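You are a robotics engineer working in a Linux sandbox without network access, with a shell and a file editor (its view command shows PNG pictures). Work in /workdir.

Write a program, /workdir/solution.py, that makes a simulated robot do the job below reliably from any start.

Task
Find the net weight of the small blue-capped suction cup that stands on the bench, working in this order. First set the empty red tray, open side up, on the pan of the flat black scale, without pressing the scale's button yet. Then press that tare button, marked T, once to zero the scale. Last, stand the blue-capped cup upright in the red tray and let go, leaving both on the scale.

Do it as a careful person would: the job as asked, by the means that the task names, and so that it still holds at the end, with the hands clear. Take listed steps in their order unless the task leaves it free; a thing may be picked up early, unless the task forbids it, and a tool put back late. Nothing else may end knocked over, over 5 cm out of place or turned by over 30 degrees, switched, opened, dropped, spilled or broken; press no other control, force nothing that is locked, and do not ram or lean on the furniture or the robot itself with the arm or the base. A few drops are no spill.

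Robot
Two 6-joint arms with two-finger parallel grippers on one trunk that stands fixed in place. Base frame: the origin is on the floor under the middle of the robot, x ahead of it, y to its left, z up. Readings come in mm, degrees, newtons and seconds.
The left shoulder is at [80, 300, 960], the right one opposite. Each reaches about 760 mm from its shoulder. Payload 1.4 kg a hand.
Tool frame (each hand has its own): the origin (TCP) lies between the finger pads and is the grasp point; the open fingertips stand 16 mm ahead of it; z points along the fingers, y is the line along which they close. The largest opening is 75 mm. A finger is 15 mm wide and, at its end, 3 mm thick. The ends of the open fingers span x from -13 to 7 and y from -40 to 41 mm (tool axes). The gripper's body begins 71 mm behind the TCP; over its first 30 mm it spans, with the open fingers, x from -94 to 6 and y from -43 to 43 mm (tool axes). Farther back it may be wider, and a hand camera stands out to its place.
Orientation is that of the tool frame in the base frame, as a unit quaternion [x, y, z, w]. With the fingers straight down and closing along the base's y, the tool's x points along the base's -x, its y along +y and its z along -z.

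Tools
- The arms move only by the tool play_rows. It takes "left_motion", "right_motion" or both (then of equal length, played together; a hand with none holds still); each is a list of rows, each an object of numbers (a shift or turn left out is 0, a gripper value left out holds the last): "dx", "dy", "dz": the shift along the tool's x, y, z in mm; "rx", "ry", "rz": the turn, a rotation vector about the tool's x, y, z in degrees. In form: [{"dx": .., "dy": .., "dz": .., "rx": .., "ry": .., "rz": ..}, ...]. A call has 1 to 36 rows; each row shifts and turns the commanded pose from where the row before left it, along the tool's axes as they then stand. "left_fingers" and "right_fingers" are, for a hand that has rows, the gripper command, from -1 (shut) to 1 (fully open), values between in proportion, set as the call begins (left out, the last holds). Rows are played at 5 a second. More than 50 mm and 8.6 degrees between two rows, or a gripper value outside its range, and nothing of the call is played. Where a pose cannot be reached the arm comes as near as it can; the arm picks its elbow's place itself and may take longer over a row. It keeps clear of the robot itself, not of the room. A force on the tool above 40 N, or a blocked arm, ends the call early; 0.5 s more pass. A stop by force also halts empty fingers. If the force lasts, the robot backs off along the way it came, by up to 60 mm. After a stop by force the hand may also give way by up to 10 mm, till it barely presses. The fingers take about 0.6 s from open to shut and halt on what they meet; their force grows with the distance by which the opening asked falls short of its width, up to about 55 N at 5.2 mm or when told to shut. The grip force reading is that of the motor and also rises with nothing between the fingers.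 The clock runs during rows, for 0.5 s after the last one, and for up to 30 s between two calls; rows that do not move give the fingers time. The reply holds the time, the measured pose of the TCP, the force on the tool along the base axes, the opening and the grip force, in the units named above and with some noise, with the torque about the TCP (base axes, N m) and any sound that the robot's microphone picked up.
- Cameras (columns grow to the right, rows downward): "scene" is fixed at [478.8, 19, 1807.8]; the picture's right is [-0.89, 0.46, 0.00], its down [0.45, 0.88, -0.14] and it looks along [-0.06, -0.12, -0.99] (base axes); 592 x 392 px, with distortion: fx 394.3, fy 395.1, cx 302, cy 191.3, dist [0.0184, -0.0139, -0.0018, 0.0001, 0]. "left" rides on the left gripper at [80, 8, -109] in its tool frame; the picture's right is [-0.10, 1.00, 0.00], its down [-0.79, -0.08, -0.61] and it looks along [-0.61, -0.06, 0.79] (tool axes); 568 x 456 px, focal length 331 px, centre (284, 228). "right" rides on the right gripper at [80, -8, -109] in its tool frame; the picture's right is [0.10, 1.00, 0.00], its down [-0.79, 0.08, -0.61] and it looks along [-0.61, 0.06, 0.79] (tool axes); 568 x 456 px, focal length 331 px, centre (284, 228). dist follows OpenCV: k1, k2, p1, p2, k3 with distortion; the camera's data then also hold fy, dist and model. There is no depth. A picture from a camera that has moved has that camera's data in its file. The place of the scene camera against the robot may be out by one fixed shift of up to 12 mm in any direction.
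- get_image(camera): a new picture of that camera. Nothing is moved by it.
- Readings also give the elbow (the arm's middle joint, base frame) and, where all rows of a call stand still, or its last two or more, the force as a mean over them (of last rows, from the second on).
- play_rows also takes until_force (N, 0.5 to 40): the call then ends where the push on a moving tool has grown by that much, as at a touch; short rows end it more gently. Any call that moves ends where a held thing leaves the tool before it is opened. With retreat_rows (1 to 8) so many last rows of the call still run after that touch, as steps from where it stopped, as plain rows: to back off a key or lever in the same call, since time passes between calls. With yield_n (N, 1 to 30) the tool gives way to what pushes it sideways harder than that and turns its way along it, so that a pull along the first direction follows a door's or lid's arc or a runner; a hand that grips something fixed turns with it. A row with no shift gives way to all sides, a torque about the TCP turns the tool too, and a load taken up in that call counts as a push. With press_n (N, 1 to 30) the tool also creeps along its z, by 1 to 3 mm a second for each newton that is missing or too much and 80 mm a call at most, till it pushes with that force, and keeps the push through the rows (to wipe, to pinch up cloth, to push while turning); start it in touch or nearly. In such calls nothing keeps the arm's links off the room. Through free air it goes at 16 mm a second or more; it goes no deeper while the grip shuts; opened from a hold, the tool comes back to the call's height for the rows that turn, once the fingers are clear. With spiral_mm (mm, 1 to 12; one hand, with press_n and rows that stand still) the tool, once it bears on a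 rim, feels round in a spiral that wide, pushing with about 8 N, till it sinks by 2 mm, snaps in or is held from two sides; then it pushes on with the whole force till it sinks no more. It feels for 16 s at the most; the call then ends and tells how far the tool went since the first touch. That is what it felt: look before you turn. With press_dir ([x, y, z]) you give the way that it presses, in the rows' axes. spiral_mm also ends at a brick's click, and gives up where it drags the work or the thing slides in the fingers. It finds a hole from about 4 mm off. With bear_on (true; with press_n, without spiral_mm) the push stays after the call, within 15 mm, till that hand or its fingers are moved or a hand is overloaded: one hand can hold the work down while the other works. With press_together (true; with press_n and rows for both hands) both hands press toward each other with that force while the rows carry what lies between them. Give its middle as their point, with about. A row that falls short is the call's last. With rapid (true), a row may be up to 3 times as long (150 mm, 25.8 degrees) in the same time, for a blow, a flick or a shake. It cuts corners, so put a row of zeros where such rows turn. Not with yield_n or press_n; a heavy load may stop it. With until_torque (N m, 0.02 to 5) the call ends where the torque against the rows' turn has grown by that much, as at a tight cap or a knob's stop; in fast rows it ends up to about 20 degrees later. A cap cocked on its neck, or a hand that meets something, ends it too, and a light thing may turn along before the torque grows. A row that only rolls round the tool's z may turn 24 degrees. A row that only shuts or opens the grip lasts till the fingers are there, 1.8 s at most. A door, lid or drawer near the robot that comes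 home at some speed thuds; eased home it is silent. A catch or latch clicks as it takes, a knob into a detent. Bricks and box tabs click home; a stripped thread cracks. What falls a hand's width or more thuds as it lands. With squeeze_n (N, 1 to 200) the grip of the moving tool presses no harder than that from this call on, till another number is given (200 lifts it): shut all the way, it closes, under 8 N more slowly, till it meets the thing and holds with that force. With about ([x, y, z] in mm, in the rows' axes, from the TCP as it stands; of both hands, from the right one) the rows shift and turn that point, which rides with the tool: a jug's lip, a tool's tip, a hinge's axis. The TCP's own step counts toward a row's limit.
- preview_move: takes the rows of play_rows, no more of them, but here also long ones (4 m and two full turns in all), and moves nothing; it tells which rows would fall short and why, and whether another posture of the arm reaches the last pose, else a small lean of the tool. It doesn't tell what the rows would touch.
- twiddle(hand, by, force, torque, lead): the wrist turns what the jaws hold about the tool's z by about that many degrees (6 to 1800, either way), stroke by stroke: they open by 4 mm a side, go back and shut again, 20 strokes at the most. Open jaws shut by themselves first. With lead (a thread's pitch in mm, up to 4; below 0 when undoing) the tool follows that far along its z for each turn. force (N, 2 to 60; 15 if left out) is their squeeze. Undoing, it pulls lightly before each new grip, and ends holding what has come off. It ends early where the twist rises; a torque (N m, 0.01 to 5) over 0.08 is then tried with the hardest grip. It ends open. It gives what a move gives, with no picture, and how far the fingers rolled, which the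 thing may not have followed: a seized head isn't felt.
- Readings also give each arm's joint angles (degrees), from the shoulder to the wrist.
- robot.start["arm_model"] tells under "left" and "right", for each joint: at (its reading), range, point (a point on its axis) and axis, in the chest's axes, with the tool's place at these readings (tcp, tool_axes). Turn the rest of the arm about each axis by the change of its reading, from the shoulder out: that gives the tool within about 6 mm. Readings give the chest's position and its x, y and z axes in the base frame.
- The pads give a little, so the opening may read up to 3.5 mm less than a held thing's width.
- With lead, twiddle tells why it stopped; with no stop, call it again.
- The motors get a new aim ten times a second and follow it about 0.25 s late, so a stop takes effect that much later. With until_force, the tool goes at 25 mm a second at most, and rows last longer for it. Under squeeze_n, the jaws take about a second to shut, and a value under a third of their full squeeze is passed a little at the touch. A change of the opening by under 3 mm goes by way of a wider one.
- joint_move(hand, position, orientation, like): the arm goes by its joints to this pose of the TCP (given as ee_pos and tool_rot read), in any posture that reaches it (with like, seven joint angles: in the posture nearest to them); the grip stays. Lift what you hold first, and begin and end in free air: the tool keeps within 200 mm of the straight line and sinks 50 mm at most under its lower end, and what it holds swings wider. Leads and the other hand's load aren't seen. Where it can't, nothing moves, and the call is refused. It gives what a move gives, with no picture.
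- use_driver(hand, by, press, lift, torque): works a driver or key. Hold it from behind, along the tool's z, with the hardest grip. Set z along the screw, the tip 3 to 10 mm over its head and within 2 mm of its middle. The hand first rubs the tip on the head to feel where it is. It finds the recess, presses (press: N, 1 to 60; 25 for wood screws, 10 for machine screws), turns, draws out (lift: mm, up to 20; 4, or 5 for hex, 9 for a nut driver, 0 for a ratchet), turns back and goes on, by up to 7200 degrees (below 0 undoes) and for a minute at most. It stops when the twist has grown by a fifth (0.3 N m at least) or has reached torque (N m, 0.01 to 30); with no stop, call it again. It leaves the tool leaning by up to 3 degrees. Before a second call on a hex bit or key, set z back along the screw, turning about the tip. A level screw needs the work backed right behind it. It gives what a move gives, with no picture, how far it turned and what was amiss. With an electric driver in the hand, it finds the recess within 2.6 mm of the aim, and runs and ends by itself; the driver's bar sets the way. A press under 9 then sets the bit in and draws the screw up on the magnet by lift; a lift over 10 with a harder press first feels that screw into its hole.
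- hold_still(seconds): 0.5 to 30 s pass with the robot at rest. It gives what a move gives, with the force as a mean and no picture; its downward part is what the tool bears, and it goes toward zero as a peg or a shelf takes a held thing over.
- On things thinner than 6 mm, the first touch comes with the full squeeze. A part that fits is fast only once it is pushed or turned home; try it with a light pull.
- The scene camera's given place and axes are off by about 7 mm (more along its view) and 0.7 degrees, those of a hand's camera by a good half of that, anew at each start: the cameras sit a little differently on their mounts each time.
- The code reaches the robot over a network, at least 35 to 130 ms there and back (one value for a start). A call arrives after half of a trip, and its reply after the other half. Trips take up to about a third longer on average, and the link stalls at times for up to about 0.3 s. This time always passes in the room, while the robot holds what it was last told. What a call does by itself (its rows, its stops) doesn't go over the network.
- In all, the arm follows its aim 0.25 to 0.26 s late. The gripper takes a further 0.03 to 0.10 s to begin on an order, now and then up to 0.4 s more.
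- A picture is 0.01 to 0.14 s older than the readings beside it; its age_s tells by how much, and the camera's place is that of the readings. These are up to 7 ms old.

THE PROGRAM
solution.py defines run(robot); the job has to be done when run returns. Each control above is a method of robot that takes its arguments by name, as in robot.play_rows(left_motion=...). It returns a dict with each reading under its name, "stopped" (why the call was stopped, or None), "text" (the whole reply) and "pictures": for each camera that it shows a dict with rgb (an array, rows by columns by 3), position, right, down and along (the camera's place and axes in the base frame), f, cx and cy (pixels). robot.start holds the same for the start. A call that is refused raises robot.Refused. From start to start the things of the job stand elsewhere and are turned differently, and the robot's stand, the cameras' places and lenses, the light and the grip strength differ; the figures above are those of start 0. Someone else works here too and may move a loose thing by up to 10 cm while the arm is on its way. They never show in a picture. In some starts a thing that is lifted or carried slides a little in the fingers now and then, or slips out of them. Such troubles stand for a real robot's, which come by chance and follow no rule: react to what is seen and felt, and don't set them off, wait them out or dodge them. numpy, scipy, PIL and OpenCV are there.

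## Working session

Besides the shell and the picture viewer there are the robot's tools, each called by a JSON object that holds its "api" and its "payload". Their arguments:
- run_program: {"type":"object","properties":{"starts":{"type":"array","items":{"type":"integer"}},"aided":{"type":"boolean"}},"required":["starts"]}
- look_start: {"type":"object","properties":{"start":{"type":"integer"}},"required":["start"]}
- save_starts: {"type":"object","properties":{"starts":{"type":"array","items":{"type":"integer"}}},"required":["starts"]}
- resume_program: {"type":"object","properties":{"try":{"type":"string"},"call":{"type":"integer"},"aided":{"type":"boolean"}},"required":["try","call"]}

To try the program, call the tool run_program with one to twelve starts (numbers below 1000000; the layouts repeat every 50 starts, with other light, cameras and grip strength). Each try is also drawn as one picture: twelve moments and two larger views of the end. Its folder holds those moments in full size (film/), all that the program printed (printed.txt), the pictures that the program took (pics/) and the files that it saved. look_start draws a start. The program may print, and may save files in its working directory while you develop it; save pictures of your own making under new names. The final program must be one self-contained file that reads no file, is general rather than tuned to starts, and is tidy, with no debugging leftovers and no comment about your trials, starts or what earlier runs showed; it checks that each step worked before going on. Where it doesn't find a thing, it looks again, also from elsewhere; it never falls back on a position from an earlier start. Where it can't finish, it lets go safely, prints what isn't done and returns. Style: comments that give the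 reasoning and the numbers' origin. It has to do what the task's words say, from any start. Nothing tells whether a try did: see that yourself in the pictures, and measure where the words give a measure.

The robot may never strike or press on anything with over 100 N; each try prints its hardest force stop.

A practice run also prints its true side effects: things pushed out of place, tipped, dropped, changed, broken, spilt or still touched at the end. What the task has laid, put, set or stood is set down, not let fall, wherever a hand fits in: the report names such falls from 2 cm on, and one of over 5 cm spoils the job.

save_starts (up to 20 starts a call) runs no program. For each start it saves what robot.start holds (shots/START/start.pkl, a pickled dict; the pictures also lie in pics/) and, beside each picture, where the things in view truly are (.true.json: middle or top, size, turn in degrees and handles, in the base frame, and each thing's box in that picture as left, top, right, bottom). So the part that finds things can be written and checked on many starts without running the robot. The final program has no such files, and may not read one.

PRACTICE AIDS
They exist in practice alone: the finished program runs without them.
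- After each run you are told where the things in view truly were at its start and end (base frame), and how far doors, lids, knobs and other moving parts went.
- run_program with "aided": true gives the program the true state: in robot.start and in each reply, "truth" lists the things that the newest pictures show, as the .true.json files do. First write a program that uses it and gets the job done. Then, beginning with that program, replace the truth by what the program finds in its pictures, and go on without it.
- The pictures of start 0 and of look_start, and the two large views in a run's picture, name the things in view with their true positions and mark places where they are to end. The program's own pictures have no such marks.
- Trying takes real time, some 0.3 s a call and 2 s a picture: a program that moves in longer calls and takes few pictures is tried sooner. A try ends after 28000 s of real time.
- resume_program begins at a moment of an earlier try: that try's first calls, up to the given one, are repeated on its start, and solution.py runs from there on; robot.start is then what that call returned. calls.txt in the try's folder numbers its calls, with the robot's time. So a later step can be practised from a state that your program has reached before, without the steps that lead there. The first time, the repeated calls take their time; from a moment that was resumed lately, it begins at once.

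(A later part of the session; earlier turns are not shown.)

{"api": "run_program", "payload": {"starts": [85,86,87,88,89,103,118,123,125,132,119,106]}}

```text
start 85: the program ran to its end; ended at 128 s after 77 calls; force stops 0; side effects: none; picture: runs/020_start85/film.png
truly, at the start (base frame, mm): red hold tray middle [566.0, -7.0, 834.0], turned -165.0 degrees; check scale pan top [498.0, -347.0, 838.0], turned -90.0 degrees; check scale tare button middle [394.0, -402.0, 839.0], slid to -0.0 (shut 0.0, open 2.0); blue-capped suction cup middle [455.0, 175.0, 841.0], turned 4.0 degrees; red hold tray top [566.0, -7.0, 824.0], turned -165.0 degrees; check scale middle [480.0, -347.0, 829.0], turned -90.0 degrees; spares drawer middle [512.0, -182.0, 701.0], slid to 0.0 (shut 0.0, open 340.0)
truly, at the end (base frame, mm): red hold tray middle [503.0, -348.0, 852.0], turned -179.0 degrees; check scale pan top [498.0, -347.0, 838.0], turned -90.0 degrees; check scale tare button middle [394.0, -402.0, 839.0], slid to -0.0 (shut 0.0, open 2.0); blue-capped suction cup middle [506.0, -349.0, 863.0], turned -40.0 degrees; red hold tray top [503.0, -348.0, 842.0], turned -179.0 degrees; check scale middle [480.0, -347.0, 829.0], turned -90.0 degrees; tool drawer middle [512.0, -612.0, 701.0], slid to 0.0 (shut 0.0, open 340.0)
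truly, parts that move: check scale tare button slides from 0 (shut) to 2 (open) mm: -0 at the start, -0 to 2 on the way, -0 at the end; spares drawer slides from 0 (shut) to 340 (open) mm: 0 at the start, 0 to 0 on the way, 0 at the end; tool drawer slides from 0 (shut) to 340 (open) mm: 0 at the start, 0 to 0 on the way, 0 at the end; emergency stop slides from 0 (shut) to 8 (open) mm: 0 at the start, 0 to 0 on the way, 0 at the end
Done. The cup's net weight is 16 g.

start 86: the program ran to its end; ended at 162 s after 96 calls; force stops 0; side effects: none; picture: runs/020_start86/film.png
truly, at the start (base frame, mm): red hold tray middle [645.0, 102.0, 834.0], turned 119.0 degrees; check scale pan top [548.0, -163.0, 838.0], turned -90.0 degrees; check scale tare button middle [444.0, -218.0, 839.0], slid to -0.0 (shut 0.0, open 2.0); blue-capped suction cup middle [438.0, 95.0, 841.0], turned -82.0 degrees; red hold tray top [645.0, 102.0, 824.0], turned 119.0 degrees; check scale middle [530.0, -163.0, 829.0], turned -90.0 degrees; spares drawer middle [562.0, -82.0, 701.0], slid to 0.0 (shut 0.0, open 340.0)
truly, at the end (base frame, mm): red hold tray middle [549.0, -167.0, 852.0], turned 4.0 degrees; check scale pan top [548.0, -163.0, 838.0], turned -90.0 degrees; check scale tare button middle [444.0, -218.0, 839.0], slid to -0.0 (shut 0.0, open 2.0); blue-capped suction cup middle [549.0, -166.0, 863.0], turned -107.0 degrees; red hold tray top [549.0, -167.0, 842.0], turned 4.0 degrees
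truly, parts that move: check scale tare button slides from 0 (shut) to 2 (open) mm: -0 at the start, -0 to 2 on the way, -0 at the end; spares drawer slides from 0 (shut) to 340 (open) mm: 0 at the start, 0 to 0 on the way, 0 at the end; tool drawer slides from 0 (shut) to 340 (open) mm: 0 at the start, 0 to 0 on the way, 0 at the end
Done. The cup's net weight is 16 g.

start 87: the program ran to its end; ended at 201 s after 117 calls; force stops 0; side effects: none; picture: runs/020_start87/film.png
truly, at the start (base frame, mm): red hold tray middle [651.0, 102.0, 834.0], turned -60.0 degrees; check scale pan top [548.0, -117.0, 838.0], turned -90.0 degrees; check scale tare button middle [444.0, -172.0, 839.0], slid to -0.0 (shut 0.0, open 2.0); blue-capped suction cup middle [401.0, 201.0, 841.0], turned -143.0 degrees; red hold tray top [651.0, 102.0, 824.0], turned -60.0 degrees; check scale middle [530.0, -117.0, 829.0], turned -90.0 degrees
truly, at the end (base frame, mm): red hold tray middle [551.0, -117.0, 852.0], turned 0.0 degrees; check scale pan top [548.0, -117.0, 838.0], turned -90.0 degrees; check scale tare button middle [444.0, -172.0, 839.0], slid to -0.0 (shut 0.0, open 2.0); blue-capped suction cup middle [542.0, -119.0, 863.0], turned 173.0 degrees; red hold tray top [551.0, -117.0, 842.0], turned 0.0 degrees
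truly, parts that move: check scale tare button slides from 0 (shut) to 2 (open) mm: -0 at the start, -0 to 2 on the way, -0 at the end; spares drawer slides from 0 (shut) to 340 (open) mm: 0 at the start, 0 to 0 on the way, 0 at the end; tool drawer slides from 0 (shut) to 340 (open) mm: 0 at the start, 0 to 0 on the way, 0 at the end
Looking again: the tray is not between the fingers.
Looking again: stopped in row 1 (right hand): the held thing left the tool; the commanded pose is now the measured one.
Done. The cup's net weight is 16 g.

start 88: the program ran to its end; ended at 222 s after 124 calls; force stops 0; side effects: none; picture: runs/020_start88/film.png
truly, at the start (base frame, mm): red hold tray middle [542.0, 77.0, 834.0], turned 91.0 degrees; check scale pan top [585.0, -200.0, 838.0], turned -90.0 degrees; check scale tare button middle [481.0, -255.0, 839.0], slid to -0.0 (shut 0.0, open 2.0); blue-capped suction cup middle [632.0, 242.0, 841.0], turned -53.0 degrees; red hold tray top [542.0, 77.0, 824.0], turned 91.0 degrees; check scale middle [567.0, -200.0, 829.0], turned -90.0 degrees; spares drawer middle [562.0, -182.0, 701.0], slid to 0.0 (shut 0.0, open 340.0)
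truly, at the end (base frame, mm): red hold tray middle [587.0, -203.0, 852.0], turned 4.0 degrees; check scale pan top [585.0, -200.0, 838.0], turned -90.0 degrees; check scale tare button middle [481.0, -255.0, 839.0], slid to -0.0 (shut 0.0, open 2.0); blue-capped suction cup middle [584.0, -200.0, 863.0], turned -98.0 degrees; red hold tray top [587.0, -203.0, 842.0], turned 4.0 degrees
truly, parts that move: check scale tare button slides from 0 (shut) to 2 (open) mm: -0 at the start, -0 to 2 on the way, -0 at the end; spares drawer slides from 0 (shut) to 340 (open) mm: 0 at the start, 0 to 0 on the way, 0 at the end; tool drawer slides from 0 (shut) to 340 (open) mm: 0 at the start, 0 to 0 on the way, 0 at the end; emergency stop slides from 0 (shut) to 8 (open) mm: 0 at the start, 0 to 0 on the way, 0 at the end; belt stop button slides from 0 (shut) to 4 (open) mm: -0 at the start, -0 to -0 on the way, -0 at the end; belt direction switch turns from 0 (shut) to 60 (open) degrees: 0 at the start, 0 to 0 on the way, 0 at the end; count reset button slides from 0 (shut) to 4 (open) mm: -0 at the start, -0 to -0 on the way, -0 at the end; belt start button slides from 0 (shut) to 4 (open) mm: -0 at the start, -0 to -0 on the way, -0 at the end
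Looking again: stopped in row 2 (right hand): the held thing left the tool; the commanded pose is now the measured one.
Done. The cup's net weight is 16 g.

start 89: the program ran to its end; ended at 148 s after 76 calls; force stops 0; side effects: none; picture: runs/020_start89/film.png
truly, at the start (base frame, mm): red hold tray middle [586.0, 299.0, 834.0], turned -53.0 degrees; check scale pan top [548.0, -55.0, 838.0], turned -90.0 degrees; check scale tare button middle [444.0, -110.0, 839.0], slid to -0.0 (shut 0.0, open 2.0); blue-capped suction cup middle [393.0, 231.0, 841.0], turned 95.0 degrees; red hold tray top [586.0, 299.0, 824.0], turned -53.0 degrees; check scale middle [530.0, -55.0, 829.0], turned -90.0 degrees; spares drawer middle [562.0, -182.0, 701.0], slid to 0.0 (shut 0.0, open 340.0)
truly, at the end (base frame, mm): red hold tray middle [552.0, -56.0, 852.0], turned -175.0 degrees; check scale pan top [548.0, -55.0, 838.0], turned -90.0 degrees; check scale tare button middle [444.0, -110.0, 839.0], slid to -0.0 (shut 0.0, open 2.0); blue-capped suction cup middle [554.0, -43.0, 863.0], turned 116.0 degrees; red hold tray top [552.0, -56.0, 842.0], turned -175.0 degrees
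truly, parts that move: check scale tare button slides from 0 (shut) to 2 (open) mm: -0 at the start, -0 to 2 on the way, -0 at the end; spares drawer slides from 0 (shut) to 340 (open) mm: 0 at the start, 0 to 0 on the way, 0 at the end; emergency stop slides from 0 (shut) to 8 (open) mm: 0 at the start, 0 to 0 on the way, 0 at the end; belt stop button slides from 0 (shut) to 4 (open) mm: -0 at the start, -0 to -0 on the way, -0 at the end; belt direction switch turns from 0 (shut) to 60 (open) degrees: 0 at the start, 0 to 0 on the way, 0 at the end; count reset button slides from 0 (shut) to 4 (open) mm: -0 at the start, -0 to -0 on the way, -0 at the end; belt start button slides from 0 (shut) to 4 (open) mm: -0 at the start, -0 to -0 on the way, -0 at the end
Done. The cup's net weight is 16 g.

start 103: the program ran to its end; ended at 199 s after 119 calls; force stops 0; side effects: none; picture: runs/020_start103/film.png
truly, at the start (base frame, mm): red hold tray middle [649.0, 59.0, 834.0], turned 118.0 degrees; check scale pan top [548.0, -173.0, 838.0], turned -90.0 degrees; check scale tare button middle [444.0, -228.0, 839.0], slid to -0.0 (shut 0.0, open 2.0); blue-capped suction cup middle [515.0, 215.0, 841.0], turned 31.0 degrees; red hold tray top [649.0, 59.0, 824.0], turned 118.0 degrees; check scale middle [530.0, -173.0, 829.0], turned -90.0 degrees; spares drawer middle [562.0, -82.0, 701.0], slid to 0.0 (shut 0.0, open 340.0)
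truly, at the end (base frame, mm): red hold tray middle [550.0, -170.0, 852.0], turned 5.0 degrees; check scale pan top [548.0, -173.0, 838.0], turned -90.0 degrees; check scale tare button middle [444.0, -228.0, 839.0], slid to -0.0 (shut 0.0, open 2.0); blue-capped suction cup middle [552.0, -168.0, 863.0], turned -10.0 degrees; red hold tray top [550.0, -170.0, 842.0], turned 5.0 degrees
truly, parts that move: check scale tare button slides from 0 (shut) to 2 (open) mm: -0 at the start, -0 to 2 on the way, -0 at the end; spares drawer slides from 0 (shut) to 340 (open) mm: 0 at the start, 0 to 0 on the way, 0 at the end; tool drawer slides from 0 (shut) to 340 (open) mm: 0 at the start, 0 to 0 on the way, 0 at the end
Done. The cup's net weight is 16 g.

start 118: the program ran to its end; ended at 163 s after 89 calls; force stops 0; side effects: none; picture: runs/020_start118/film.png
truly, at the start (base frame, mm): red hold tray middle [585.0, 95.0, 834.0], turned 160.0 degrees; check scale pan top [509.0, -200.0, 838.0], turned -90.0 degrees; check scale tare button middle [405.0, -255.0, 839.0], slid to -0.0 (shut 0.0, open 2.0); blue-capped suction cup middle [408.0, 226.0, 841.0], turned 105.0 degrees; red hold tray top [585.0, 95.0, 824.0], turned 160.0 degrees; check scale middle [491.0, -200.0, 829.0], turned -90.0 degrees; spares drawer middle [562.0, -182.0, 701.0], slid to 0.0 (shut 0.0, open 340.0)
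truly, at the end (base frame, mm): red hold tray middle [512.0, -202.0, 852.0], turned -180.0 degrees; check scale pan top [509.0, -200.0, 838.0], turned -90.0 degrees; check scale tare button middle [405.0, -255.0, 839.0], slid to -0.0 (shut 0.0, open 2.0); blue-capped suction cup middle [503.0, -203.0, 863.0], turned 59.0 degrees; red hold tray top [512.0, -202.0, 842.0], turned -180.0 degrees
truly, parts that move: check scale tare button slides from 0 (shut) to 2 (open) mm: -0 at the start, -0 to 2 on the way, -0 at the end; spares drawer slides from 0 (shut) to 340 (open) mm: 0 at the start, 0 to 0 on the way, 0 at the end; tool drawer slides from 0 (shut) to 340 (open) mm: 0 at the start, 0 to 0 on the way, 0 at the end
Looking again: stopped in row 11 (right hand): the held thing left the tool; the commanded pose is now the measured one.
Done. The cup's net weight is 16 g.

start 123: the program ran to its end; ended at 233 s after 139 calls; force stops 0; side effects: none; picture: runs/020_start123/film.png
truly, at the start (base frame, mm): red hold tray middle [666.0, 30.0, 834.0], turned 30.0 degrees; check scale pan top [548.0, -194.0, 838.0], turned -90.0 degrees; check scale tare button middle [444.0, -249.0, 839.0], slid to -0.0 (shut 0.0, open 2.0); blue-capped suction cup middle [533.0, 221.0, 841.0], turned 101.0 degrees; red hold tray top [666.0, 30.0, 824.0], turned 30.0 degrees; check scale middle [530.0, -194.0, 829.0], turned -90.0 degrees; spares drawer middle [562.0, 18.0, 701.0], slid to 0.0 (shut 0.0, open 340.0)
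truly, at the end (base frame, mm): red hold tray middle [549.0, -196.0, 852.0], turned 5.0 degrees; check scale pan top [548.0, -194.0, 838.0], turned -90.0 degrees; check scale tare button middle [444.0, -249.0, 839.0], slid to -0.0 (shut 0.0, open 2.0); blue-capped suction cup middle [550.0, -190.0, 863.0], turned 46.0 degrees; red hold tray top [549.0, -196.0, 842.0], turned 5.0 degrees
truly, parts that move: check scale tare button slides from 0 (shut) to 2 (open) mm: -0 at the start, -0 to 2 on the way, -0 at the end; spares drawer slides from 0 (shut) to 340 (open) mm: 0 at the start, 0 to 0 on the way, 0 at the end; tool drawer slides from 0 (shut) to 340 (open) mm: 0 at the start, 0 to 0 on the way, 0 at the end
Looking again: the tray is not between the fingers.
Looking again: stopped in row 3 (left hand): the held thing left the tool; the commanded pose is now the measured one.
Done. The cup's net weight is 16 g.

start 125: the program ran to its end; ended at 169 s after 96 calls; force stops 0; side effects: none; picture: runs/020_start125/film.png
truly, at the start (base frame, mm): red hold tray middle [666.0, 128.0, 834.0], turned -46.0 degrees; check scale pan top [548.0, -113.0, 838.0], turned -90.0 degrees; check scale tare button middle [444.0, -168.0, 839.0], slid to -0.0 (shut 0.0, open 2.0); blue-capped suction cup middle [401.0, 241.0, 841.0], turned -76.0 degrees; red hold tray top [666.0, 128.0, 824.0], turned -46.0 degrees; check scale middle [530.0, -113.0, 829.0], turned -90.0 degrees; spares drawer middle [562.0, -182.0, 701.0], slid to 0.0 (shut 0.0, open 340.0)
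truly, at the end (base frame, mm): red hold tray middle [555.0, -115.0, 852.0], turned 1.0 degrees; check scale pan top [548.0, -113.0, 838.0], turned -90.0 degrees; check scale tare button middle [444.0, -168.0, 839.0], slid to -0.0 (shut 0.0, open 2.0); blue-capped suction cup middle [558.0, -85.0, 863.0], turned -104.0 degrees; red hold tray top [555.0, -115.0, 842.0], turned 1.0 degrees
truly, parts that move: check scale tare button slides from 0 (shut) to 2 (open) mm: -0 at the start, -0 to 2 on the way, -0 at the end; spares drawer slides from 0 (shut) to 340 (open) mm: 0 at the start, 0 to 0 on the way, 0 at the end; tool drawer slides from 0 (shut) to 340 (open) mm: 0 at the start, 0 to 0 on the way, 0 at the end
Done. The cup's net weight is 16 g.

start 132: the program ran to its end; ended at 184 s after 103 calls; force stops 0; side effects: none; picture: runs/020_start132/film.png
truly, at the start (base frame, mm): red hold tray middle [666.0, 9.0, 834.0], turned -111.0 degrees; check scale pan top [602.0, -200.0, 838.0], turned -90.0 degrees; check scale tare button middle [498.0, -255.0, 839.0], slid to -0.0 (shut 0.0, open 2.0); blue-capped suction cup middle [500.0, 163.0, 841.0], turned 5.0 degrees; red hold tray top [666.0, 9.0, 824.0], turned -111.0 degrees; check scale middle [584.0, -200.0, 829.0], turned -90.0 degrees
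truly, at the end (base frame, mm): red hold tray middle [604.0, -203.0, 852.0], turned 180.0 degrees; check scale pan top [602.0, -200.0, 838.0], turned -90.0 degrees; check scale tare button middle [498.0, -255.0, 839.0], slid to -0.0 (shut 0.0, open 2.0); blue-capped suction cup middle [604.0, -200.0, 863.0], turned -11.0 degrees; red hold tray top [604.0, -203.0, 842.0], turned 180.0 degrees
truly, parts that move: check scale tare button slides from 0 (shut) to 2 (open) mm: -0 at the start, -0 to 2 on the way, -0 at the end; spares drawer slides from 0 (shut) to 340 (open) mm: 0 at the start, 0 to 0 on the way, 0 at the end; tool drawer slides from 0 (shut) to 340 (open) mm: 0 at the start, 0 to 0 on the way, 0 at the end
Done. The cup's net weight is 16 g.

start 119: the program ran to its end; ended at 168 s after 97 calls; force stops 0; side effects: none; picture: runs/020_start119/film.png
truly, at the start (base frame, mm): red hold tray middle [654.0, 8.0, 834.0], turned -54.0 degrees; check scale pan top [548.0, -245.0, 838.0], turned -90.0 degrees; check scale tare button middle [444.0, -300.0, 839.0], slid to -0.0 (shut 0.0, open 2.0); blue-capped suction cup middle [410.0, 220.0, 841.0], turned -114.0 degrees; red hold tray top [654.0, 8.0, 824.0], turned -54.0 degrees; check scale middle [530.0, -245.0, 829.0], turned -90.0 degrees; spares drawer middle [562.0, -182.0, 701.0], slid to 0.0 (shut 0.0, open 340.0)
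truly, at the end (base frame, mm): red hold tray middle [552.0, -245.0, 852.0], turned 1.0 degrees; check scale pan top [548.0, -245.0, 838.0], turned -90.0 degrees; check scale tare button middle [444.0, -300.0, 839.0], slid to -0.0 (shut 0.0, open 2.0); blue-capped suction cup middle [546.0, -248.0, 863.0], turned -157.0 degrees; red hold tray top [552.0, -245.0, 842.0], turned 1.0 degrees
truly, parts that move: check scale tare button slides from 0 (shut) to 2 (open) mm: -0 at the start, -0 to 2 on the way, -0 at the end; spares drawer slides from 0 (shut) to 340 (open) mm: 0 at the start, 0 to 0 on the way, 0 at the end; tool drawer slides from 0 (shut) to 340 (open) mm: 0 at the start, 0 to 0 on the way, 0 at the end
Done. The cup's net weight is 16 g.

start 106: the program ran to its end; ended at 144 s after 79 calls; force stops 0; side effects: none; picture: runs/020_start106/film.png
truly, at the start (base frame, mm): red hold tray middle [432.0, 270.0, 834.0], turned 13.0 degrees; check scale pan top [498.0, 36.0, 838.0], turned -90.0 degrees; check scale tare button middle [394.0, -19.0, 839.0], slid to -0.0 (shut 0.0, open 2.0); blue-capped suction cup middle [507.0, 516.0, 841.0], turned -36.0 degrees; red hold tray top [432.0, 270.0, 824.0], turned 13.0 degrees; spares drawer middle [512.0, -132.0, 701.0], slid to 0.0 (shut 0.0, open 340.0); check scale middle [480.0, 36.0, 829.0], turned -90.0 degrees; weed killer sachet middle [655.0, -540.0, 823.0], turned 13.0 degrees
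truly, at the end (base frame, mm): red hold tray middle [500.0, 33.0, 852.0], turned -1.0 degrees; check scale pan top [498.0, 36.0, 838.0], turned -90.0 degrees; check scale tare button middle [394.0, -19.0, 839.0], slid to -0.0 (shut 0.0, open 2.0); blue-capped suction cup middle [505.0, 39.0, 863.0], turned -82.0 degrees; red hold tray top [500.0, 33.0, 842.0], turned -1.0 degrees; tool drawer middle [512.0, -562.0, 701.0], slid to 0.0 (shut 0.0, open 340.0)
truly, parts that move: check scale tare button slides from 0 (shut) to 2 (open) mm: -0 at the start, -0 to 2 on the way, -0 at the end; spares drawer slides from 0 (shut) to 340 (open) mm: 0 at the start, 0 to 0 on the way, 0 at the end; tool drawer slides from 0 (shut) to 340 (open) mm: 0 at the start, 0 to 0 on the way, 0 at the end; emergency stop slides from 0 (shut) to 8 (open) mm: 0 at the start, 0 to 0 on the way, 0 at the end; belt stop button slides from 0 (shut) to 4 (open) mm: -0 at the start, -0 to -0 on the way, -0 at the end; belt direction switch turns from 0 (shut) to 60 (open) degrees: 0 at the start, 0 to 0 on the way, 0 at the end; belt speed switch turns from 0 (shut) to 60 (open) degrees: 0 at the start, 0 to 0 on the way, 0 at the end; count reset button slides from 0 (shut) to 4 (open) mm: -0 at the start, -0 to -0 on the way, -0 at the end
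Done. The cup's net weight is 16 g.
```

```bash
cd /workdir && for s in 87 88 123; do echo == $s; grep -n -v -E "s (play_rows|get_image)$" runs/020_start$s/calls.txt | head; ls runs/020_start$s/pics | grep png | tr '\n' ' '; echo; done; awk '{printf "%s:%s%s ", $1,$2,substr($4,1,1)}' runs/020_start88/calls.txt | cut -c1-700
```

```text
== 87
000_left.png 000_right.png 000_scene.png 004_scene.png 006_right.png 009_right.png 011_scene.png 013_left.png 016_left.png 019_left.png 022_left.png 027_left.png 029_left.png 030_scene.png 039_scene.png 042_right.png 045_right.png 049_right.png 054_right.png 062_scene.png 065_right.png 068_right.png 071_right.png 073_right.png 077_right.png 079_right.png 080_scene.png 088_scene.png 090_right.png 094_right.png 097_right.png 103_right.png 107_scene.png 110_right.png 113_right.png 115_right.png 119_right.png 121_right.png 122_scene.png 130_scene.png 132_right.png 135_right.png 137_right.png 139_right.png 
== 88
000_left.png 000_right.png 000_scene.png 004_scene.png 006_right.png 009_right.png 011_scene.png 014_right.png 017_right.png 020_right.png 032_scene.png 035_right.png 038_right.png 042_right.png 046_right.png 049_right.png 050_scene.png 060_scene.png 062_right.png 066_right.png 069_right.png 076_right.png 079_scene.png 081_left.png 084_left.png 086_left.png 092_left.png 097_left.png 100_left.png 103_left.png 104_scene.png 113_scene.png 115_right.png 119_right.png 121_right.png 123_right.png 127_right.png 129_right.png 130_scene.png 139_scene.png 141_right.png 143_right.png 146_right.png 148_right.png 
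== 123
000_left.png 000_right.png 000_scene.png 004_scene.png 006_right.png 009_right.png 011_scene.png 013_left.png 016_left.png 019_left.png 022_left.png 031_scene.png 034_left.png 037_left.png 040_left.png 045_left.png 047_left.png 048_scene.png 057_scene.png 060_right.png 063_right.png 068_right.png 073_right.png 076_right.png 077_scene.png 088_scene.png 090_right.png 095_right.png 097_right.png 105_right.png 109_scene.png 111_left.png 115_left.png 117_left.png 120_left.png 123_left.png 124_scene.png 132_scene.png 134_right.png 138_right.png 141_right.png 145_right.png 147_right.png 148_scene.png 156_scene.png 158_right.png 160_right.png 163_right.png 165_right.png 
1:2.0p 2:5.6p 3:5.7g 4:8.7p 5:8.8g 6:12.3p 7:12.5g 8:16.0p 9:16.1g 10:23.4p 11:23.6g 12:25.5p 13:27.1p 14:27.2g 15:29.3p 16:29.5g 17:31.8p 18:33.8p 19:35.2p 20:36.5p 21:37.4p 22:39.0p 23:40.9p 24:46.5p 25:46.6g 26:53.5p 27:53.6g 28:55.7p 29:57.4p 30:57.5g 31:59.6p 32:60.8p 33:61.0g 34:63.3p 35:65.1p 36:65.3g 37:71.4p 38:71.5g 39:71.7g 40:73.4p 41:74.6p 42:76.1p 43:77.7p 44:79.6p 45:81.2p 46:85.0p 47:85.2g 48:89.5p 49:89.8g 50:96.3p 51:98.2p 52:98.3g 53:99.6p 54:100.9p 55:101.0g 56:102.3p 57:104.2p 58:106.2p 59:108.0p 60:108.2g 61:110.1p 62:113.5p 63:113.7g 64:117.6p 65:117.8g 66:123.0p 67:123.2g 68:126.3p 69:126.4g 70:128.3p 71:129.6p 72:130.8p 73:132.5p 74:132.6g 75:134.5p 76:135.9p 77:137.
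```

View /workdir/runs/020_start88/film.png

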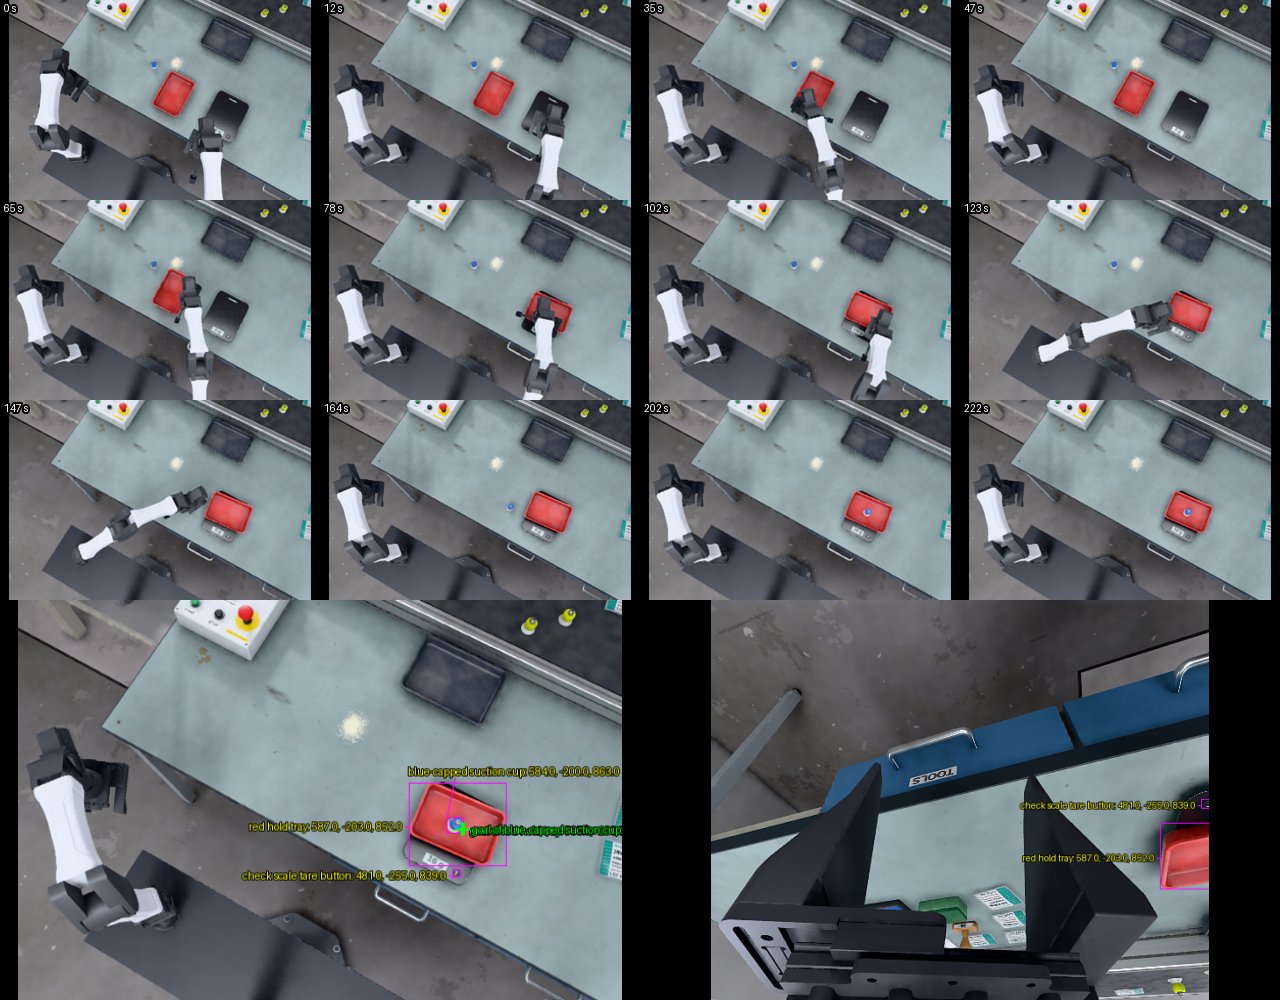

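```bash
cd /workdir && python3 - <<'E'
from PIL import Image
fs=['054_right','062_scene','065_right','090_right','103_right','139_right']
W=Image.new('RGB',(592*3,456*2))
for i,f in enumerate(fs): W.paste(Image.open(f'runs/020_start87/pics/{f}.png'),(592*(i%3),456*(i//3)))
W.resize((1332,684)).save('pics/a.png')
E
```

```text
(no output)
```

View /workdir/pics/a.png

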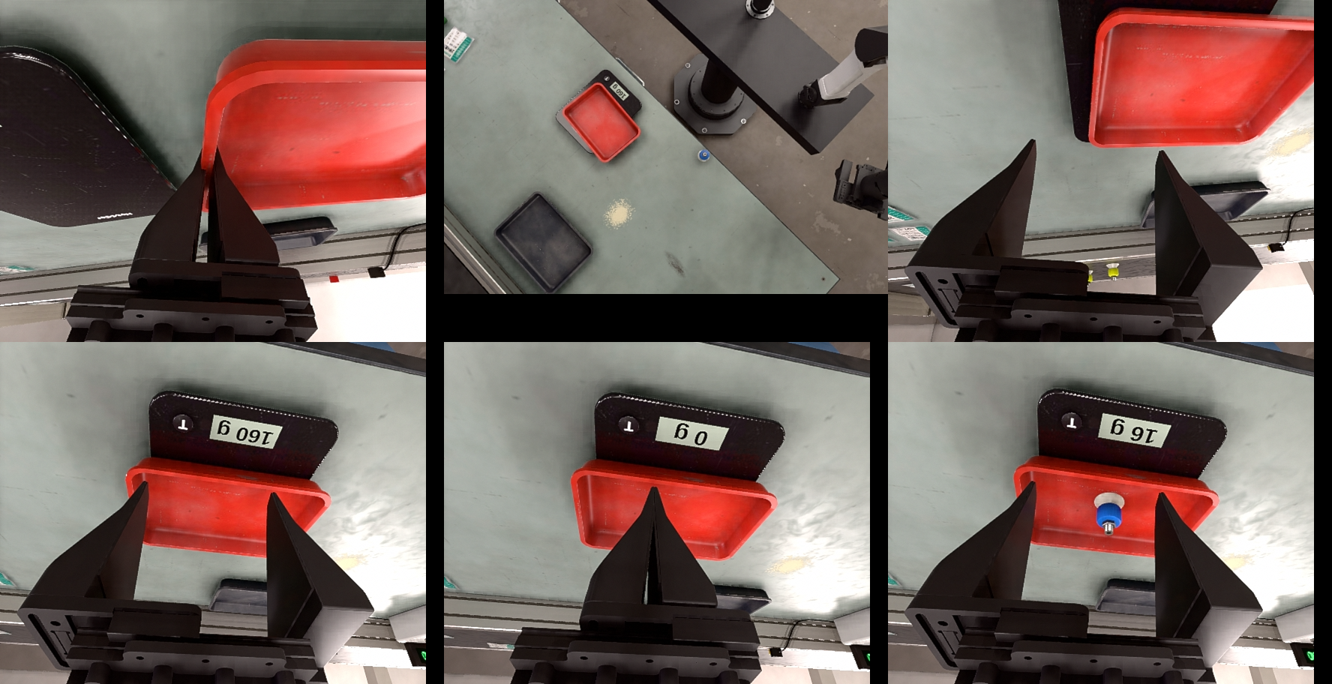

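{"api": "run_program", "payload": {"starts": [40,41,42,43,44,45,46,47,48,49]}}

```text
start 40: the program ran to its end; ended at 168 s after 99 calls; force stops 0; side effects: none; picture: runs/021_start40/film.png
truly, at the start (base frame, mm): red hold tray middle [514.0, 60.0, 834.0], turned 10.0 degrees; check scale pan top [548.0, -220.0, 838.0], turned -90.0 degrees; check scale tare button middle [444.0, -275.0, 839.0], slid to -0.0 (shut 0.0, open 2.0); blue-capped suction cup middle [554.0, 208.0, 841.0], turned 129.0 degrees; red hold tray top [514.0, 60.0, 824.0], turned 10.0 degrees; check scale middle [530.0, -220.0, 829.0], turned -90.0 degrees; spares drawer middle [562.0, -232.0, 701.0], slid to 0.0 (shut 0.0, open 340.0)
truly, at the end (base frame, mm): red hold tray middle [552.0, -220.0, 852.0], turned 1.0 degrees; check scale pan top [548.0, -220.0, 838.0], turned -90.0 degrees; check scale tare button middle [444.0, -275.0, 839.0], slid to -0.0 (shut 0.0, open 2.0); blue-capped suction cup middle [555.0, -216.0, 863.0], turned 85.0 degrees; red hold tray top [552.0, -220.0, 842.0], turned 1.0 degrees
truly, parts that move: check scale tare button slides from 0 (shut) to 2 (open) mm: -0 at the start, -0 to 2 on the way, -0 at the end; spares drawer slides from 0 (shut) to 340 (open) mm: 0 at the start, 0 to 0 on the way, 0 at the end; tool drawer slides from 0 (shut) to 340 (open) mm: 0 at the start, 0 to 0 on the way, 0 at the end
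Done. The cup's net weight is 16 g.

start 41: the program ran to its end; ended at 178 s after 103 calls; force stops 0; side effects: none; picture: runs/021_start41/film.png
truly, at the start (base frame, mm): red hold tray middle [602.0, 11.0, 834.0], turned -107.0 degrees; check scale pan top [548.0, -196.0, 838.0], turned -90.0 degrees; check scale tare button middle [444.0, -251.0, 839.0], slid to -0.0 (shut 0.0, open 2.0); blue-capped suction cup middle [488.0, 240.0, 841.0], turned 8.0 degrees; red hold tray top [602.0, 11.0, 824.0], turned -107.0 degrees; check scale middle [530.0, -196.0, 829.0], turned -90.0 degrees; spares drawer middle [562.0, -232.0, 701.0], slid to 0.0 (shut 0.0, open 340.0)
truly, at the end (base frame, mm): red hold tray middle [552.0, -196.0, 852.0], turned -180.0 degrees; check scale pan top [548.0, -196.0, 838.0], turned -90.0 degrees; check scale tare button middle [444.0, -251.0, 839.0], slid to -0.0 (shut 0.0, open 2.0); blue-capped suction cup middle [554.0, -190.0, 863.0], turned -35.0 degrees; red hold tray top [552.0, -196.0, 842.0], turned -180.0 degrees
truly, parts that move: check scale tare button slides from 0 (shut) to 2 (open) mm: -0 at the start, -0 to 2 on the way, -0 at the end; spares drawer slides from 0 (shut) to 340 (open) mm: 0 at the start, 0 to 0 on the way, 0 at the end; emergency stop slides from 0 (shut) to 8 (open) mm: 0 at the start, 0 to 0 on the way, 0 at the end; belt stop button slides from 0 (shut) to 4 (open) mm: -0 at the start, -0 to -0 on the way, -0 at the end
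Done. The cup's net weight is 16 g.

start 42: the program ran to its end; ended at 183 s after 114 calls; force stops 0; side effects: none; picture: runs/021_start42/film.png
truly, at the start (base frame, mm): red hold tray middle [596.0, 93.0, 834.0], turned -8.0 degrees; check scale pan top [548.0, -183.0, 838.0], turned -90.0 degrees; check scale tare button middle [444.0, -238.0, 839.0], slid to -0.0 (shut 0.0, open 2.0); blue-capped suction cup middle [477.0, 309.0, 841.0], turned -139.0 degrees; red hold tray top [596.0, 93.0, 824.0], turned -8.0 degrees; check scale middle [530.0, -183.0, 829.0], turned -90.0 degrees
truly, at the end (base frame, mm): red hold tray middle [555.0, -184.0, 852.0], turned 0.0 degrees; check scale pan top [548.0, -183.0, 838.0], turned -90.0 degrees; check scale tare button middle [444.0, -238.0, 839.0], slid to -0.0 (shut 0.0, open 2.0); blue-capped suction cup middle [556.0, -180.0, 863.0], turned 161.0 degrees; red hold tray top [555.0, -184.0, 842.0], turned 0.0 degrees
truly, parts that move: check scale tare button slides from 0 (shut) to 2 (open) mm: -0 at the start, -0 to 2 on the way, -0 at the end; spares drawer slides from 0 (shut) to 340 (open) mm: 0 at the start, 0 to 0 on the way, 0 at the end; belt start button slides from 0 (shut) to 4 (open) mm: -0 at the start, -0 to -0 on the way, -0 at the end; belt stop button slides from 0 (shut) to 4 (open) mm: -0 at the start, -0 to -0 on the way, -0 at the end; count reset button slides from 0 (shut) to 4 (open) mm: -0 at the start, -0 to -0 on the way, -0 at the end
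Done. The cup's net weight is 16 g.

start 43: the program ran to its end; ended at 222 s after 122 calls; force stops 0; side effects: none; picture: runs/021_start43/film.png
truly, at the start (base frame, mm): red hold tray middle [627.0, 39.0, 834.0], turned 176.0 degrees; check scale pan top [548.0, -168.0, 838.0], turned -90.0 degrees; check scale tare button middle [444.0, -223.0, 839.0], slid to -0.0 (shut 0.0, open 2.0); blue-capped suction cup middle [527.0, 290.0, 841.0], turned 125.0 degrees; red hold tray top [627.0, 39.0, 824.0], turned 176.0 degrees; check scale middle [530.0, -168.0, 829.0], turned -90.0 degrees; spares drawer middle [562.0, 18.0, 701.0], slid to 0.0 (shut 0.0, open 340.0)
truly, at the end (base frame, mm): red hold tray middle [550.0, -171.0, 852.0], turned 179.0 degrees; check scale pan top [548.0, -168.0, 838.0], turned -90.0 degrees; check scale tare button middle [444.0, -223.0, 839.0], slid to -0.0 (shut 0.0, open 2.0); blue-capped suction cup middle [553.0, -169.0, 863.0], turned 76.0 degrees; red hold tray top [550.0, -171.0, 842.0], turned 179.0 degrees
truly, parts that move: check scale tare button slides from 0 (shut) to 2 (open) mm: -0 at the start, -0 to 2 on the way, -0 at the end; spares drawer slides from 0 (shut) to 340 (open) mm: 0 at the start, 0 to 0 on the way, 0 at the end; tool drawer slides from 0 (shut) to 340 (open) mm: 0 at the start, 0 to 0 on the way, 0 at the end
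Looking again: the tray is not where it was seen before.
Looking again: the tray is not between the fingers.
Looking again: stopped in row 3 (right hand): the held thing left the tool; the commanded pose is now the measured one.
Done. The cup's net weight is 16 g.

start 44: the program ran to its end; ended at 190 s after 103 calls; force stops 0; side effects: none; picture: runs/021_start44/film.png
truly, at the start (base frame, mm): red hold tray middle [589.0, 56.0, 834.0], turned 109.0 degrees; check scale pan top [548.0, -157.0, 838.0], turned -90.0 degrees; check scale tare button middle [444.0, -212.0, 839.0], slid to -0.0 (shut 0.0, open 2.0); blue-capped suction cup middle [555.0, 291.0, 841.0], turned -116.0 degrees; red hold tray top [589.0, 56.0, 824.0], turned 109.0 degrees; check scale middle [530.0, -157.0, 829.0], turned -90.0 degrees
truly, at the end (base frame, mm): red hold tray middle [552.0, -157.0, 852.0], turned 4.0 degrees; check scale pan top [548.0, -157.0, 838.0], turned -90.0 degrees; check scale tare button middle [444.0, -212.0, 839.0], slid to -0.0 (shut 0.0, open 2.0); blue-capped suction cup middle [551.0, -154.0, 863.0], turned -159.0 degrees; red hold tray top [552.0, -157.0, 842.0], turned 4.0 degrees
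truly, parts that move: check scale tare button slides from 0 (shut) to 2 (open) mm: -0 at the start, -0 to 2 on the way, -0 at the end; spares drawer slides from 0 (shut) to 340 (open) mm: 0 at the start, 0 to 0 on the way, 0 at the end; emergency stop slides from 0 (shut) to 8 (open) mm: 0 at the start, 0 to 0 on the way, 0 at the end; count reset button slides from 0 (shut) to 4 (open) mm: -0 at the start, -0 to -0 on the way, -0 at the end; belt direction switch turns from 0 (shut) to 60 (open) degrees: 0 at the start, 0 to 0 on the way, 0 at the end
Done. The cup's net weight is 16 g.

start 45: the program ran to its end; ended at 151 s after 79 calls; force stops 0; side effects: none; picture: runs/021_start45/film.png
truly, at the start (base frame, mm): red hold tray middle [591.0, 291.0, 834.0], turned 12.0 degrees; check scale pan top [498.0, 37.0, 838.0], turned -90.0 degrees; check scale tare button middle [394.0, -18.0, 839.0], slid to -0.0 (shut 0.0, open 2.0); blue-capped suction cup middle [498.0, 444.0, 841.0], turned 142.0 degrees; red hold tray top [591.0, 291.0, 824.0], turned 12.0 degrees; spares drawer middle [512.0, -132.0, 701.0], slid to 0.0 (shut 0.0, open 340.0); tool drawer middle [512.0, -562.0, 701.0], slid to 0.0 (shut 0.0, open 340.0); check scale middle [480.0, 37.0, 829.0], turned -90.0 degrees; weed killer sachet middle [655.0, -540.0, 823.0], turned 13.0 degrees
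truly, at the end (base frame, mm): red hold tray middle [502.0, 34.0, 852.0], turned 0.0 degrees; check scale pan top [498.0, 37.0, 838.0], turned -90.0 degrees; check scale tare button middle [394.0, -18.0, 839.0], slid to -0.0 (shut 0.0, open 2.0); blue-capped suction cup middle [505.0, 40.0, 863.0], turned 87.0 degrees; red hold tray top [502.0, 34.0, 842.0], turned 0.0 degrees; tool drawer middle [512.0, -562.0, 701.0], slid to 0.0 (shut 0.0, open 340.0)
truly, parts that move: check scale tare button slides from 0 (shut) to 2 (open) mm: -0 at the start, -0 to 2 on the way, -0 at the end; spares drawer slides from 0 (shut) to 340 (open) mm: 0 at the start, 0 to 0 on the way, 0 at the end; tool drawer slides from 0 (shut) to 340 (open) mm: 0 at the start, 0 to 0 on the way, 0 at the end; emergency stop slides from 0 (shut) to 8 (open) mm: 0 at the start, 0 to 0 on the way, 0 at the end; belt stop button slides from 0 (shut) to 4 (open) mm: -0 at the start, -0 to -0 on the way, -0 at the end; count reset button slides from 0 (shut) to 4 (open) mm: -0 at the start, -0 to -0 on the way, -0 at the end; belt start button slides from 0 (shut) to 4 (open) mm: -0 at the start, -0 to -0 on the way, -0 at the end; belt direction switch turns from 0 (shut) to 60 (open) degrees: 0 at the start, 0 to 0 on the way, 0 at the end
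Done. The cup's net weight is 16 g.

start 46: the program ran to its end; ended at 205 s after 115 calls; force stops 0; side effects: none; picture: runs/021_start46/film.png
truly, at the start (base frame, mm): red hold tray middle [612.0, -96.0, 834.0], turned 108.0 degrees; check scale pan top [548.0, -310.0, 838.0], turned -90.0 degrees; check scale tare button middle [444.0, -365.0, 839.0], slid to -0.0 (shut 0.0, open 2.0); blue-capped suction cup middle [395.0, -1.0, 841.0], turned 1.0 degrees; red hold tray top [612.0, -96.0, 824.0], turned 108.0 degrees; check scale middle [530.0, -310.0, 829.0], turned -90.0 degrees; spares drawer middle [562.0, -232.0, 701.0], slid to 0.0 (shut 0.0, open 340.0)
truly, at the end (base frame, mm): red hold tray middle [551.0, -311.0, 852.0], turned 180.0 degrees; check scale pan top [548.0, -310.0, 838.0], turned -90.0 degrees; check scale tare button middle [444.0, -365.0, 839.0], slid to -0.0 (shut 0.0, open 2.0); blue-capped suction cup middle [553.0, -308.0, 863.0], turned -44.0 degrees; red hold tray top [551.0, -311.0, 842.0], turned 180.0 degrees; check scale middle [530.0, -310.0, 829.0], turned -90.0 degrees
truly, parts that move: check scale tare button slides from 0 (shut) to 2 (open) mm: -0 at the start, -0 to 2 on the way, -0 at the end; spares drawer slides from 0 (shut) to 340 (open) mm: 0 at the start, 0 to 0 on the way, 0 at the end; tool drawer slides from 0 (shut) to 340 (open) mm: 0 at the start, 0 to 0 on the way, 0 at the end
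Looking again: the tray is not where it was seen before.
Looking again: stopped in row 14 (right hand): the held thing left the tool; the commanded pose is now the measured one.
Looking again: the tray is not between the fingers.
Looking again: stopped in row 3 (right hand): the held thing left the tool; the commanded pose is now the measured one.
Done. The cup's net weight is 16 g.

start 47: the program ran to its end; ended at 168 s after 100 calls; force stops 0; side effects: none; picture: runs/021_start47/film.png
truly, at the start (base frame, mm): red hold tray middle [614.0, 18.0, 834.0], turned -13.0 degrees; check scale pan top [548.0, -290.0, 838.0], turned -90.0 degrees; check scale tare button middle [444.0, -345.0, 839.0], slid to -0.0 (shut 0.0, open 2.0); blue-capped suction cup middle [506.0, 220.0, 841.0], turned 158.0 degrees; red hold tray top [614.0, 18.0, 824.0], turned -13.0 degrees; check scale middle [530.0, -290.0, 829.0], turned -90.0 degrees; spares drawer middle [562.0, -182.0, 701.0], slid to 0.0 (shut 0.0, open 340.0)
truly, at the end (base frame, mm): red hold tray middle [550.0, -291.0, 852.0], turned 0.0 degrees; check scale pan top [548.0, -290.0, 838.0], turned -90.0 degrees; check scale tare button middle [444.0, -345.0, 839.0], slid to -0.0 (shut 0.0, open 2.0); blue-capped suction cup middle [554.0, -285.0, 863.0], turned 99.0 degrees; red hold tray top [550.0, -291.0, 842.0], turned 0.0 degrees; check scale middle [530.0, -290.0, 829.0], turned -90.0 degrees
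truly, parts that move: check scale tare button slides from 0 (shut) to 2 (open) mm: -0 at the start, -0 to 2 on the way, -0 at the end; spares drawer slides from 0 (shut) to 340 (open) mm: 0 at the start, 0 to 0 on the way, 0 at the end; tool drawer slides from 0 (shut) to 340 (open) mm: 0 at the start, 0 to 0 on the way, 0 at the end; emergency stop slides from 0 (shut) to 8 (open) mm: 0 at the start, 0 to 0 on the way, 0 at the end
Done. The cup's net weight is 16 g.

start 48: the program ran to its end; ended at 144 s after 81 calls; force stops 0; side effects: none; picture: runs/021_start48/film.png
truly, at the start (base frame, mm): red hold tray middle [586.0, 144.0, 834.0], turned 74.0 degrees; check scale pan top [498.0, -90.0, 838.0], turned -90.0 degrees; check scale tare button middle [394.0, -145.0, 839.0], slid to -0.0 (shut 0.0, open 2.0); blue-capped suction cup middle [457.0, 342.0, 841.0], turned 58.0 degrees; red hold tray top [586.0, 144.0, 824.0], turned 74.0 degrees; check scale middle [480.0, -90.0, 829.0], turned -90.0 degrees; spares drawer middle [512.0, -182.0, 701.0], slid to 0.0 (shut 0.0, open 340.0)
truly, at the end (base frame, mm): red hold tray middle [502.0, -95.0, 852.0], turned 5.0 degrees; check scale pan top [498.0, -90.0, 838.0], turned -90.0 degrees; check scale tare button middle [394.0, -145.0, 839.0], slid to -0.0 (shut 0.0, open 2.0); blue-capped suction cup middle [505.0, -80.0, 863.0], turned 17.0 degrees; red hold tray top [502.0, -95.0, 842.0], turned 5.0 degrees; tool drawer middle [512.0, -612.0, 701.0], slid to 0.0 (shut 0.0, open 340.0)
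truly, parts that move: check scale tare button slides from 0 (shut) to 2 (open) mm: -0 at the start, -0 to 2 on the way, -0 at the end; spares drawer slides from 0 (shut) to 340 (open) mm: 0 at the start, 0 to 0 on the way, 0 at the end; tool drawer slides from 0 (shut) to 340 (open) mm: 0 at the start, 0 to 0 on the way, 0 at the end; belt stop button slides from 0 (shut) to 4 (open) mm: -0 at the start, -0 to -0 on the way, -0 at the end; belt start button slides from 0 (shut) to 4 (open) mm: -0 at the start, -0 to -0 on the way, -0 at the end; count reset button slides from 0 (shut) to 4 (open) mm: -0 at the start, -0 to -0 on the way, -0 at the end; emergency stop slides from 0 (shut) to 8 (open) mm: 0 at the start, 0 to 0 on the way, 0 at the end
Done. The cup's net weight is 16 g.

start 49: the program ran to its end; ended at 191 s after 111 calls; force stops 0; side effects: none; picture: runs/021_start49/film.png
truly, at the start (base frame, mm): red hold tray middle [636.0, 131.0, 834.0], turned -159.0 degrees; check scale pan top [548.0, -186.0, 838.0], turned -90.0 degrees; check scale tare button middle [444.0, -241.0, 839.0], slid to -0.0 (shut 0.0, open 2.0); blue-capped suction cup middle [457.0, 185.0, 841.0], turned 40.0 degrees; red hold tray top [636.0, 131.0, 824.0], turned -159.0 degrees; check scale middle [530.0, -186.0, 829.0], turned -90.0 degrees; spares drawer middle [562.0, -282.0, 701.0], slid to 0.0 (shut 0.0, open 340.0)
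truly, at the end (base frame, mm): red hold tray middle [552.0, -187.0, 852.0], turned 179.0 degrees; check scale pan top [548.0, -186.0, 838.0], turned -90.0 degrees; check scale tare button middle [444.0, -241.0, 839.0], slid to -0.0 (shut 0.0, open 2.0); blue-capped suction cup middle [555.0, -185.0, 863.0], turned -2.0 degrees; red hold tray top [552.0, -187.0, 842.0], turned 179.0 degrees
truly, parts that move: check scale tare button slides from 0 (shut) to 2 (open) mm: -0 at the start, -0 to 2 on the way, -0 at the end; spares drawer slides from 0 (shut) to 340 (open) mm: 0 at the start, 0 to 0 on the way, 0 at the end; emergency stop slides from 0 (shut) to 8 (open) mm: 0 at the start, 0 to 0 on the way, 0 at the end; belt stop button slides from 0 (shut) to 4 (open) mm: -0 at the start, -0 to -0 on the way, -0 at the end; count reset button slides from 0 (shut) to 4 (open) mm: -0 at the start, -0 to -0 on the way, -0 at the end; belt start button slides from 0 (shut) to 4 (open) mm: -0 at the start, -0 to -0 on the way, -0 at the end; belt direction switch turns from 0 (shut) to 60 (open) degrees: 0 at the start, 0 to 0 on the way, 0 at the end; belt speed switch turns from 0 (shut) to 60 (open) degrees: 0 at the start, 0 to 0 on the way, 0 at the end
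Looking again: the tray is not where it was seen before.
Done. The cup's net weight is 16 g.
```

```bash
cd /workdir && python3 - <<'E'
from PIL import Image,ImageDraw
import glob
W=Image.new('RGB',(340*5,273*2))
for i,s in enumerate(range(40,50)):
    f=sorted(glob.glob(f'runs/021_start{s}/pics/*.png'))[-1]
    im=Image.open(f).convert('RGB').resize((340,273)); ImageDraw.Draw(im).text((5,5),str(s),fill='yellow'); W.paste(im,(340*(i%5),273*(i//5)))
W.save('pics/a.png')
fs=[f for s in (43,46) for f in sorted(glob.glob(f'runs/021_start{s}/pics/*scene.png'))[2:10]]
W=Image.new('RGB',(400*4,265*4))
for i,f in enumerate(fs):
    im=Image.open(f).convert('RGB').resize((400,265)); ImageDraw.Draw(im).text((5,5),f[9:],fill='yellow'); W.paste(im,(400*(i%4),265*(i//4)))
W.save('pics/b.png')
E
md5sum solution.py runs/021_start40/solution.py runs/020_start85/solution.py
```

```text
be660a0ed4c54502d7346d430675b538  solution.py
be660a0ed4c54502d7346d430675b538  runs/021_start40/solution.py
be660a0ed4c54502d7346d430675b538  runs/020_start85/solution.py
```

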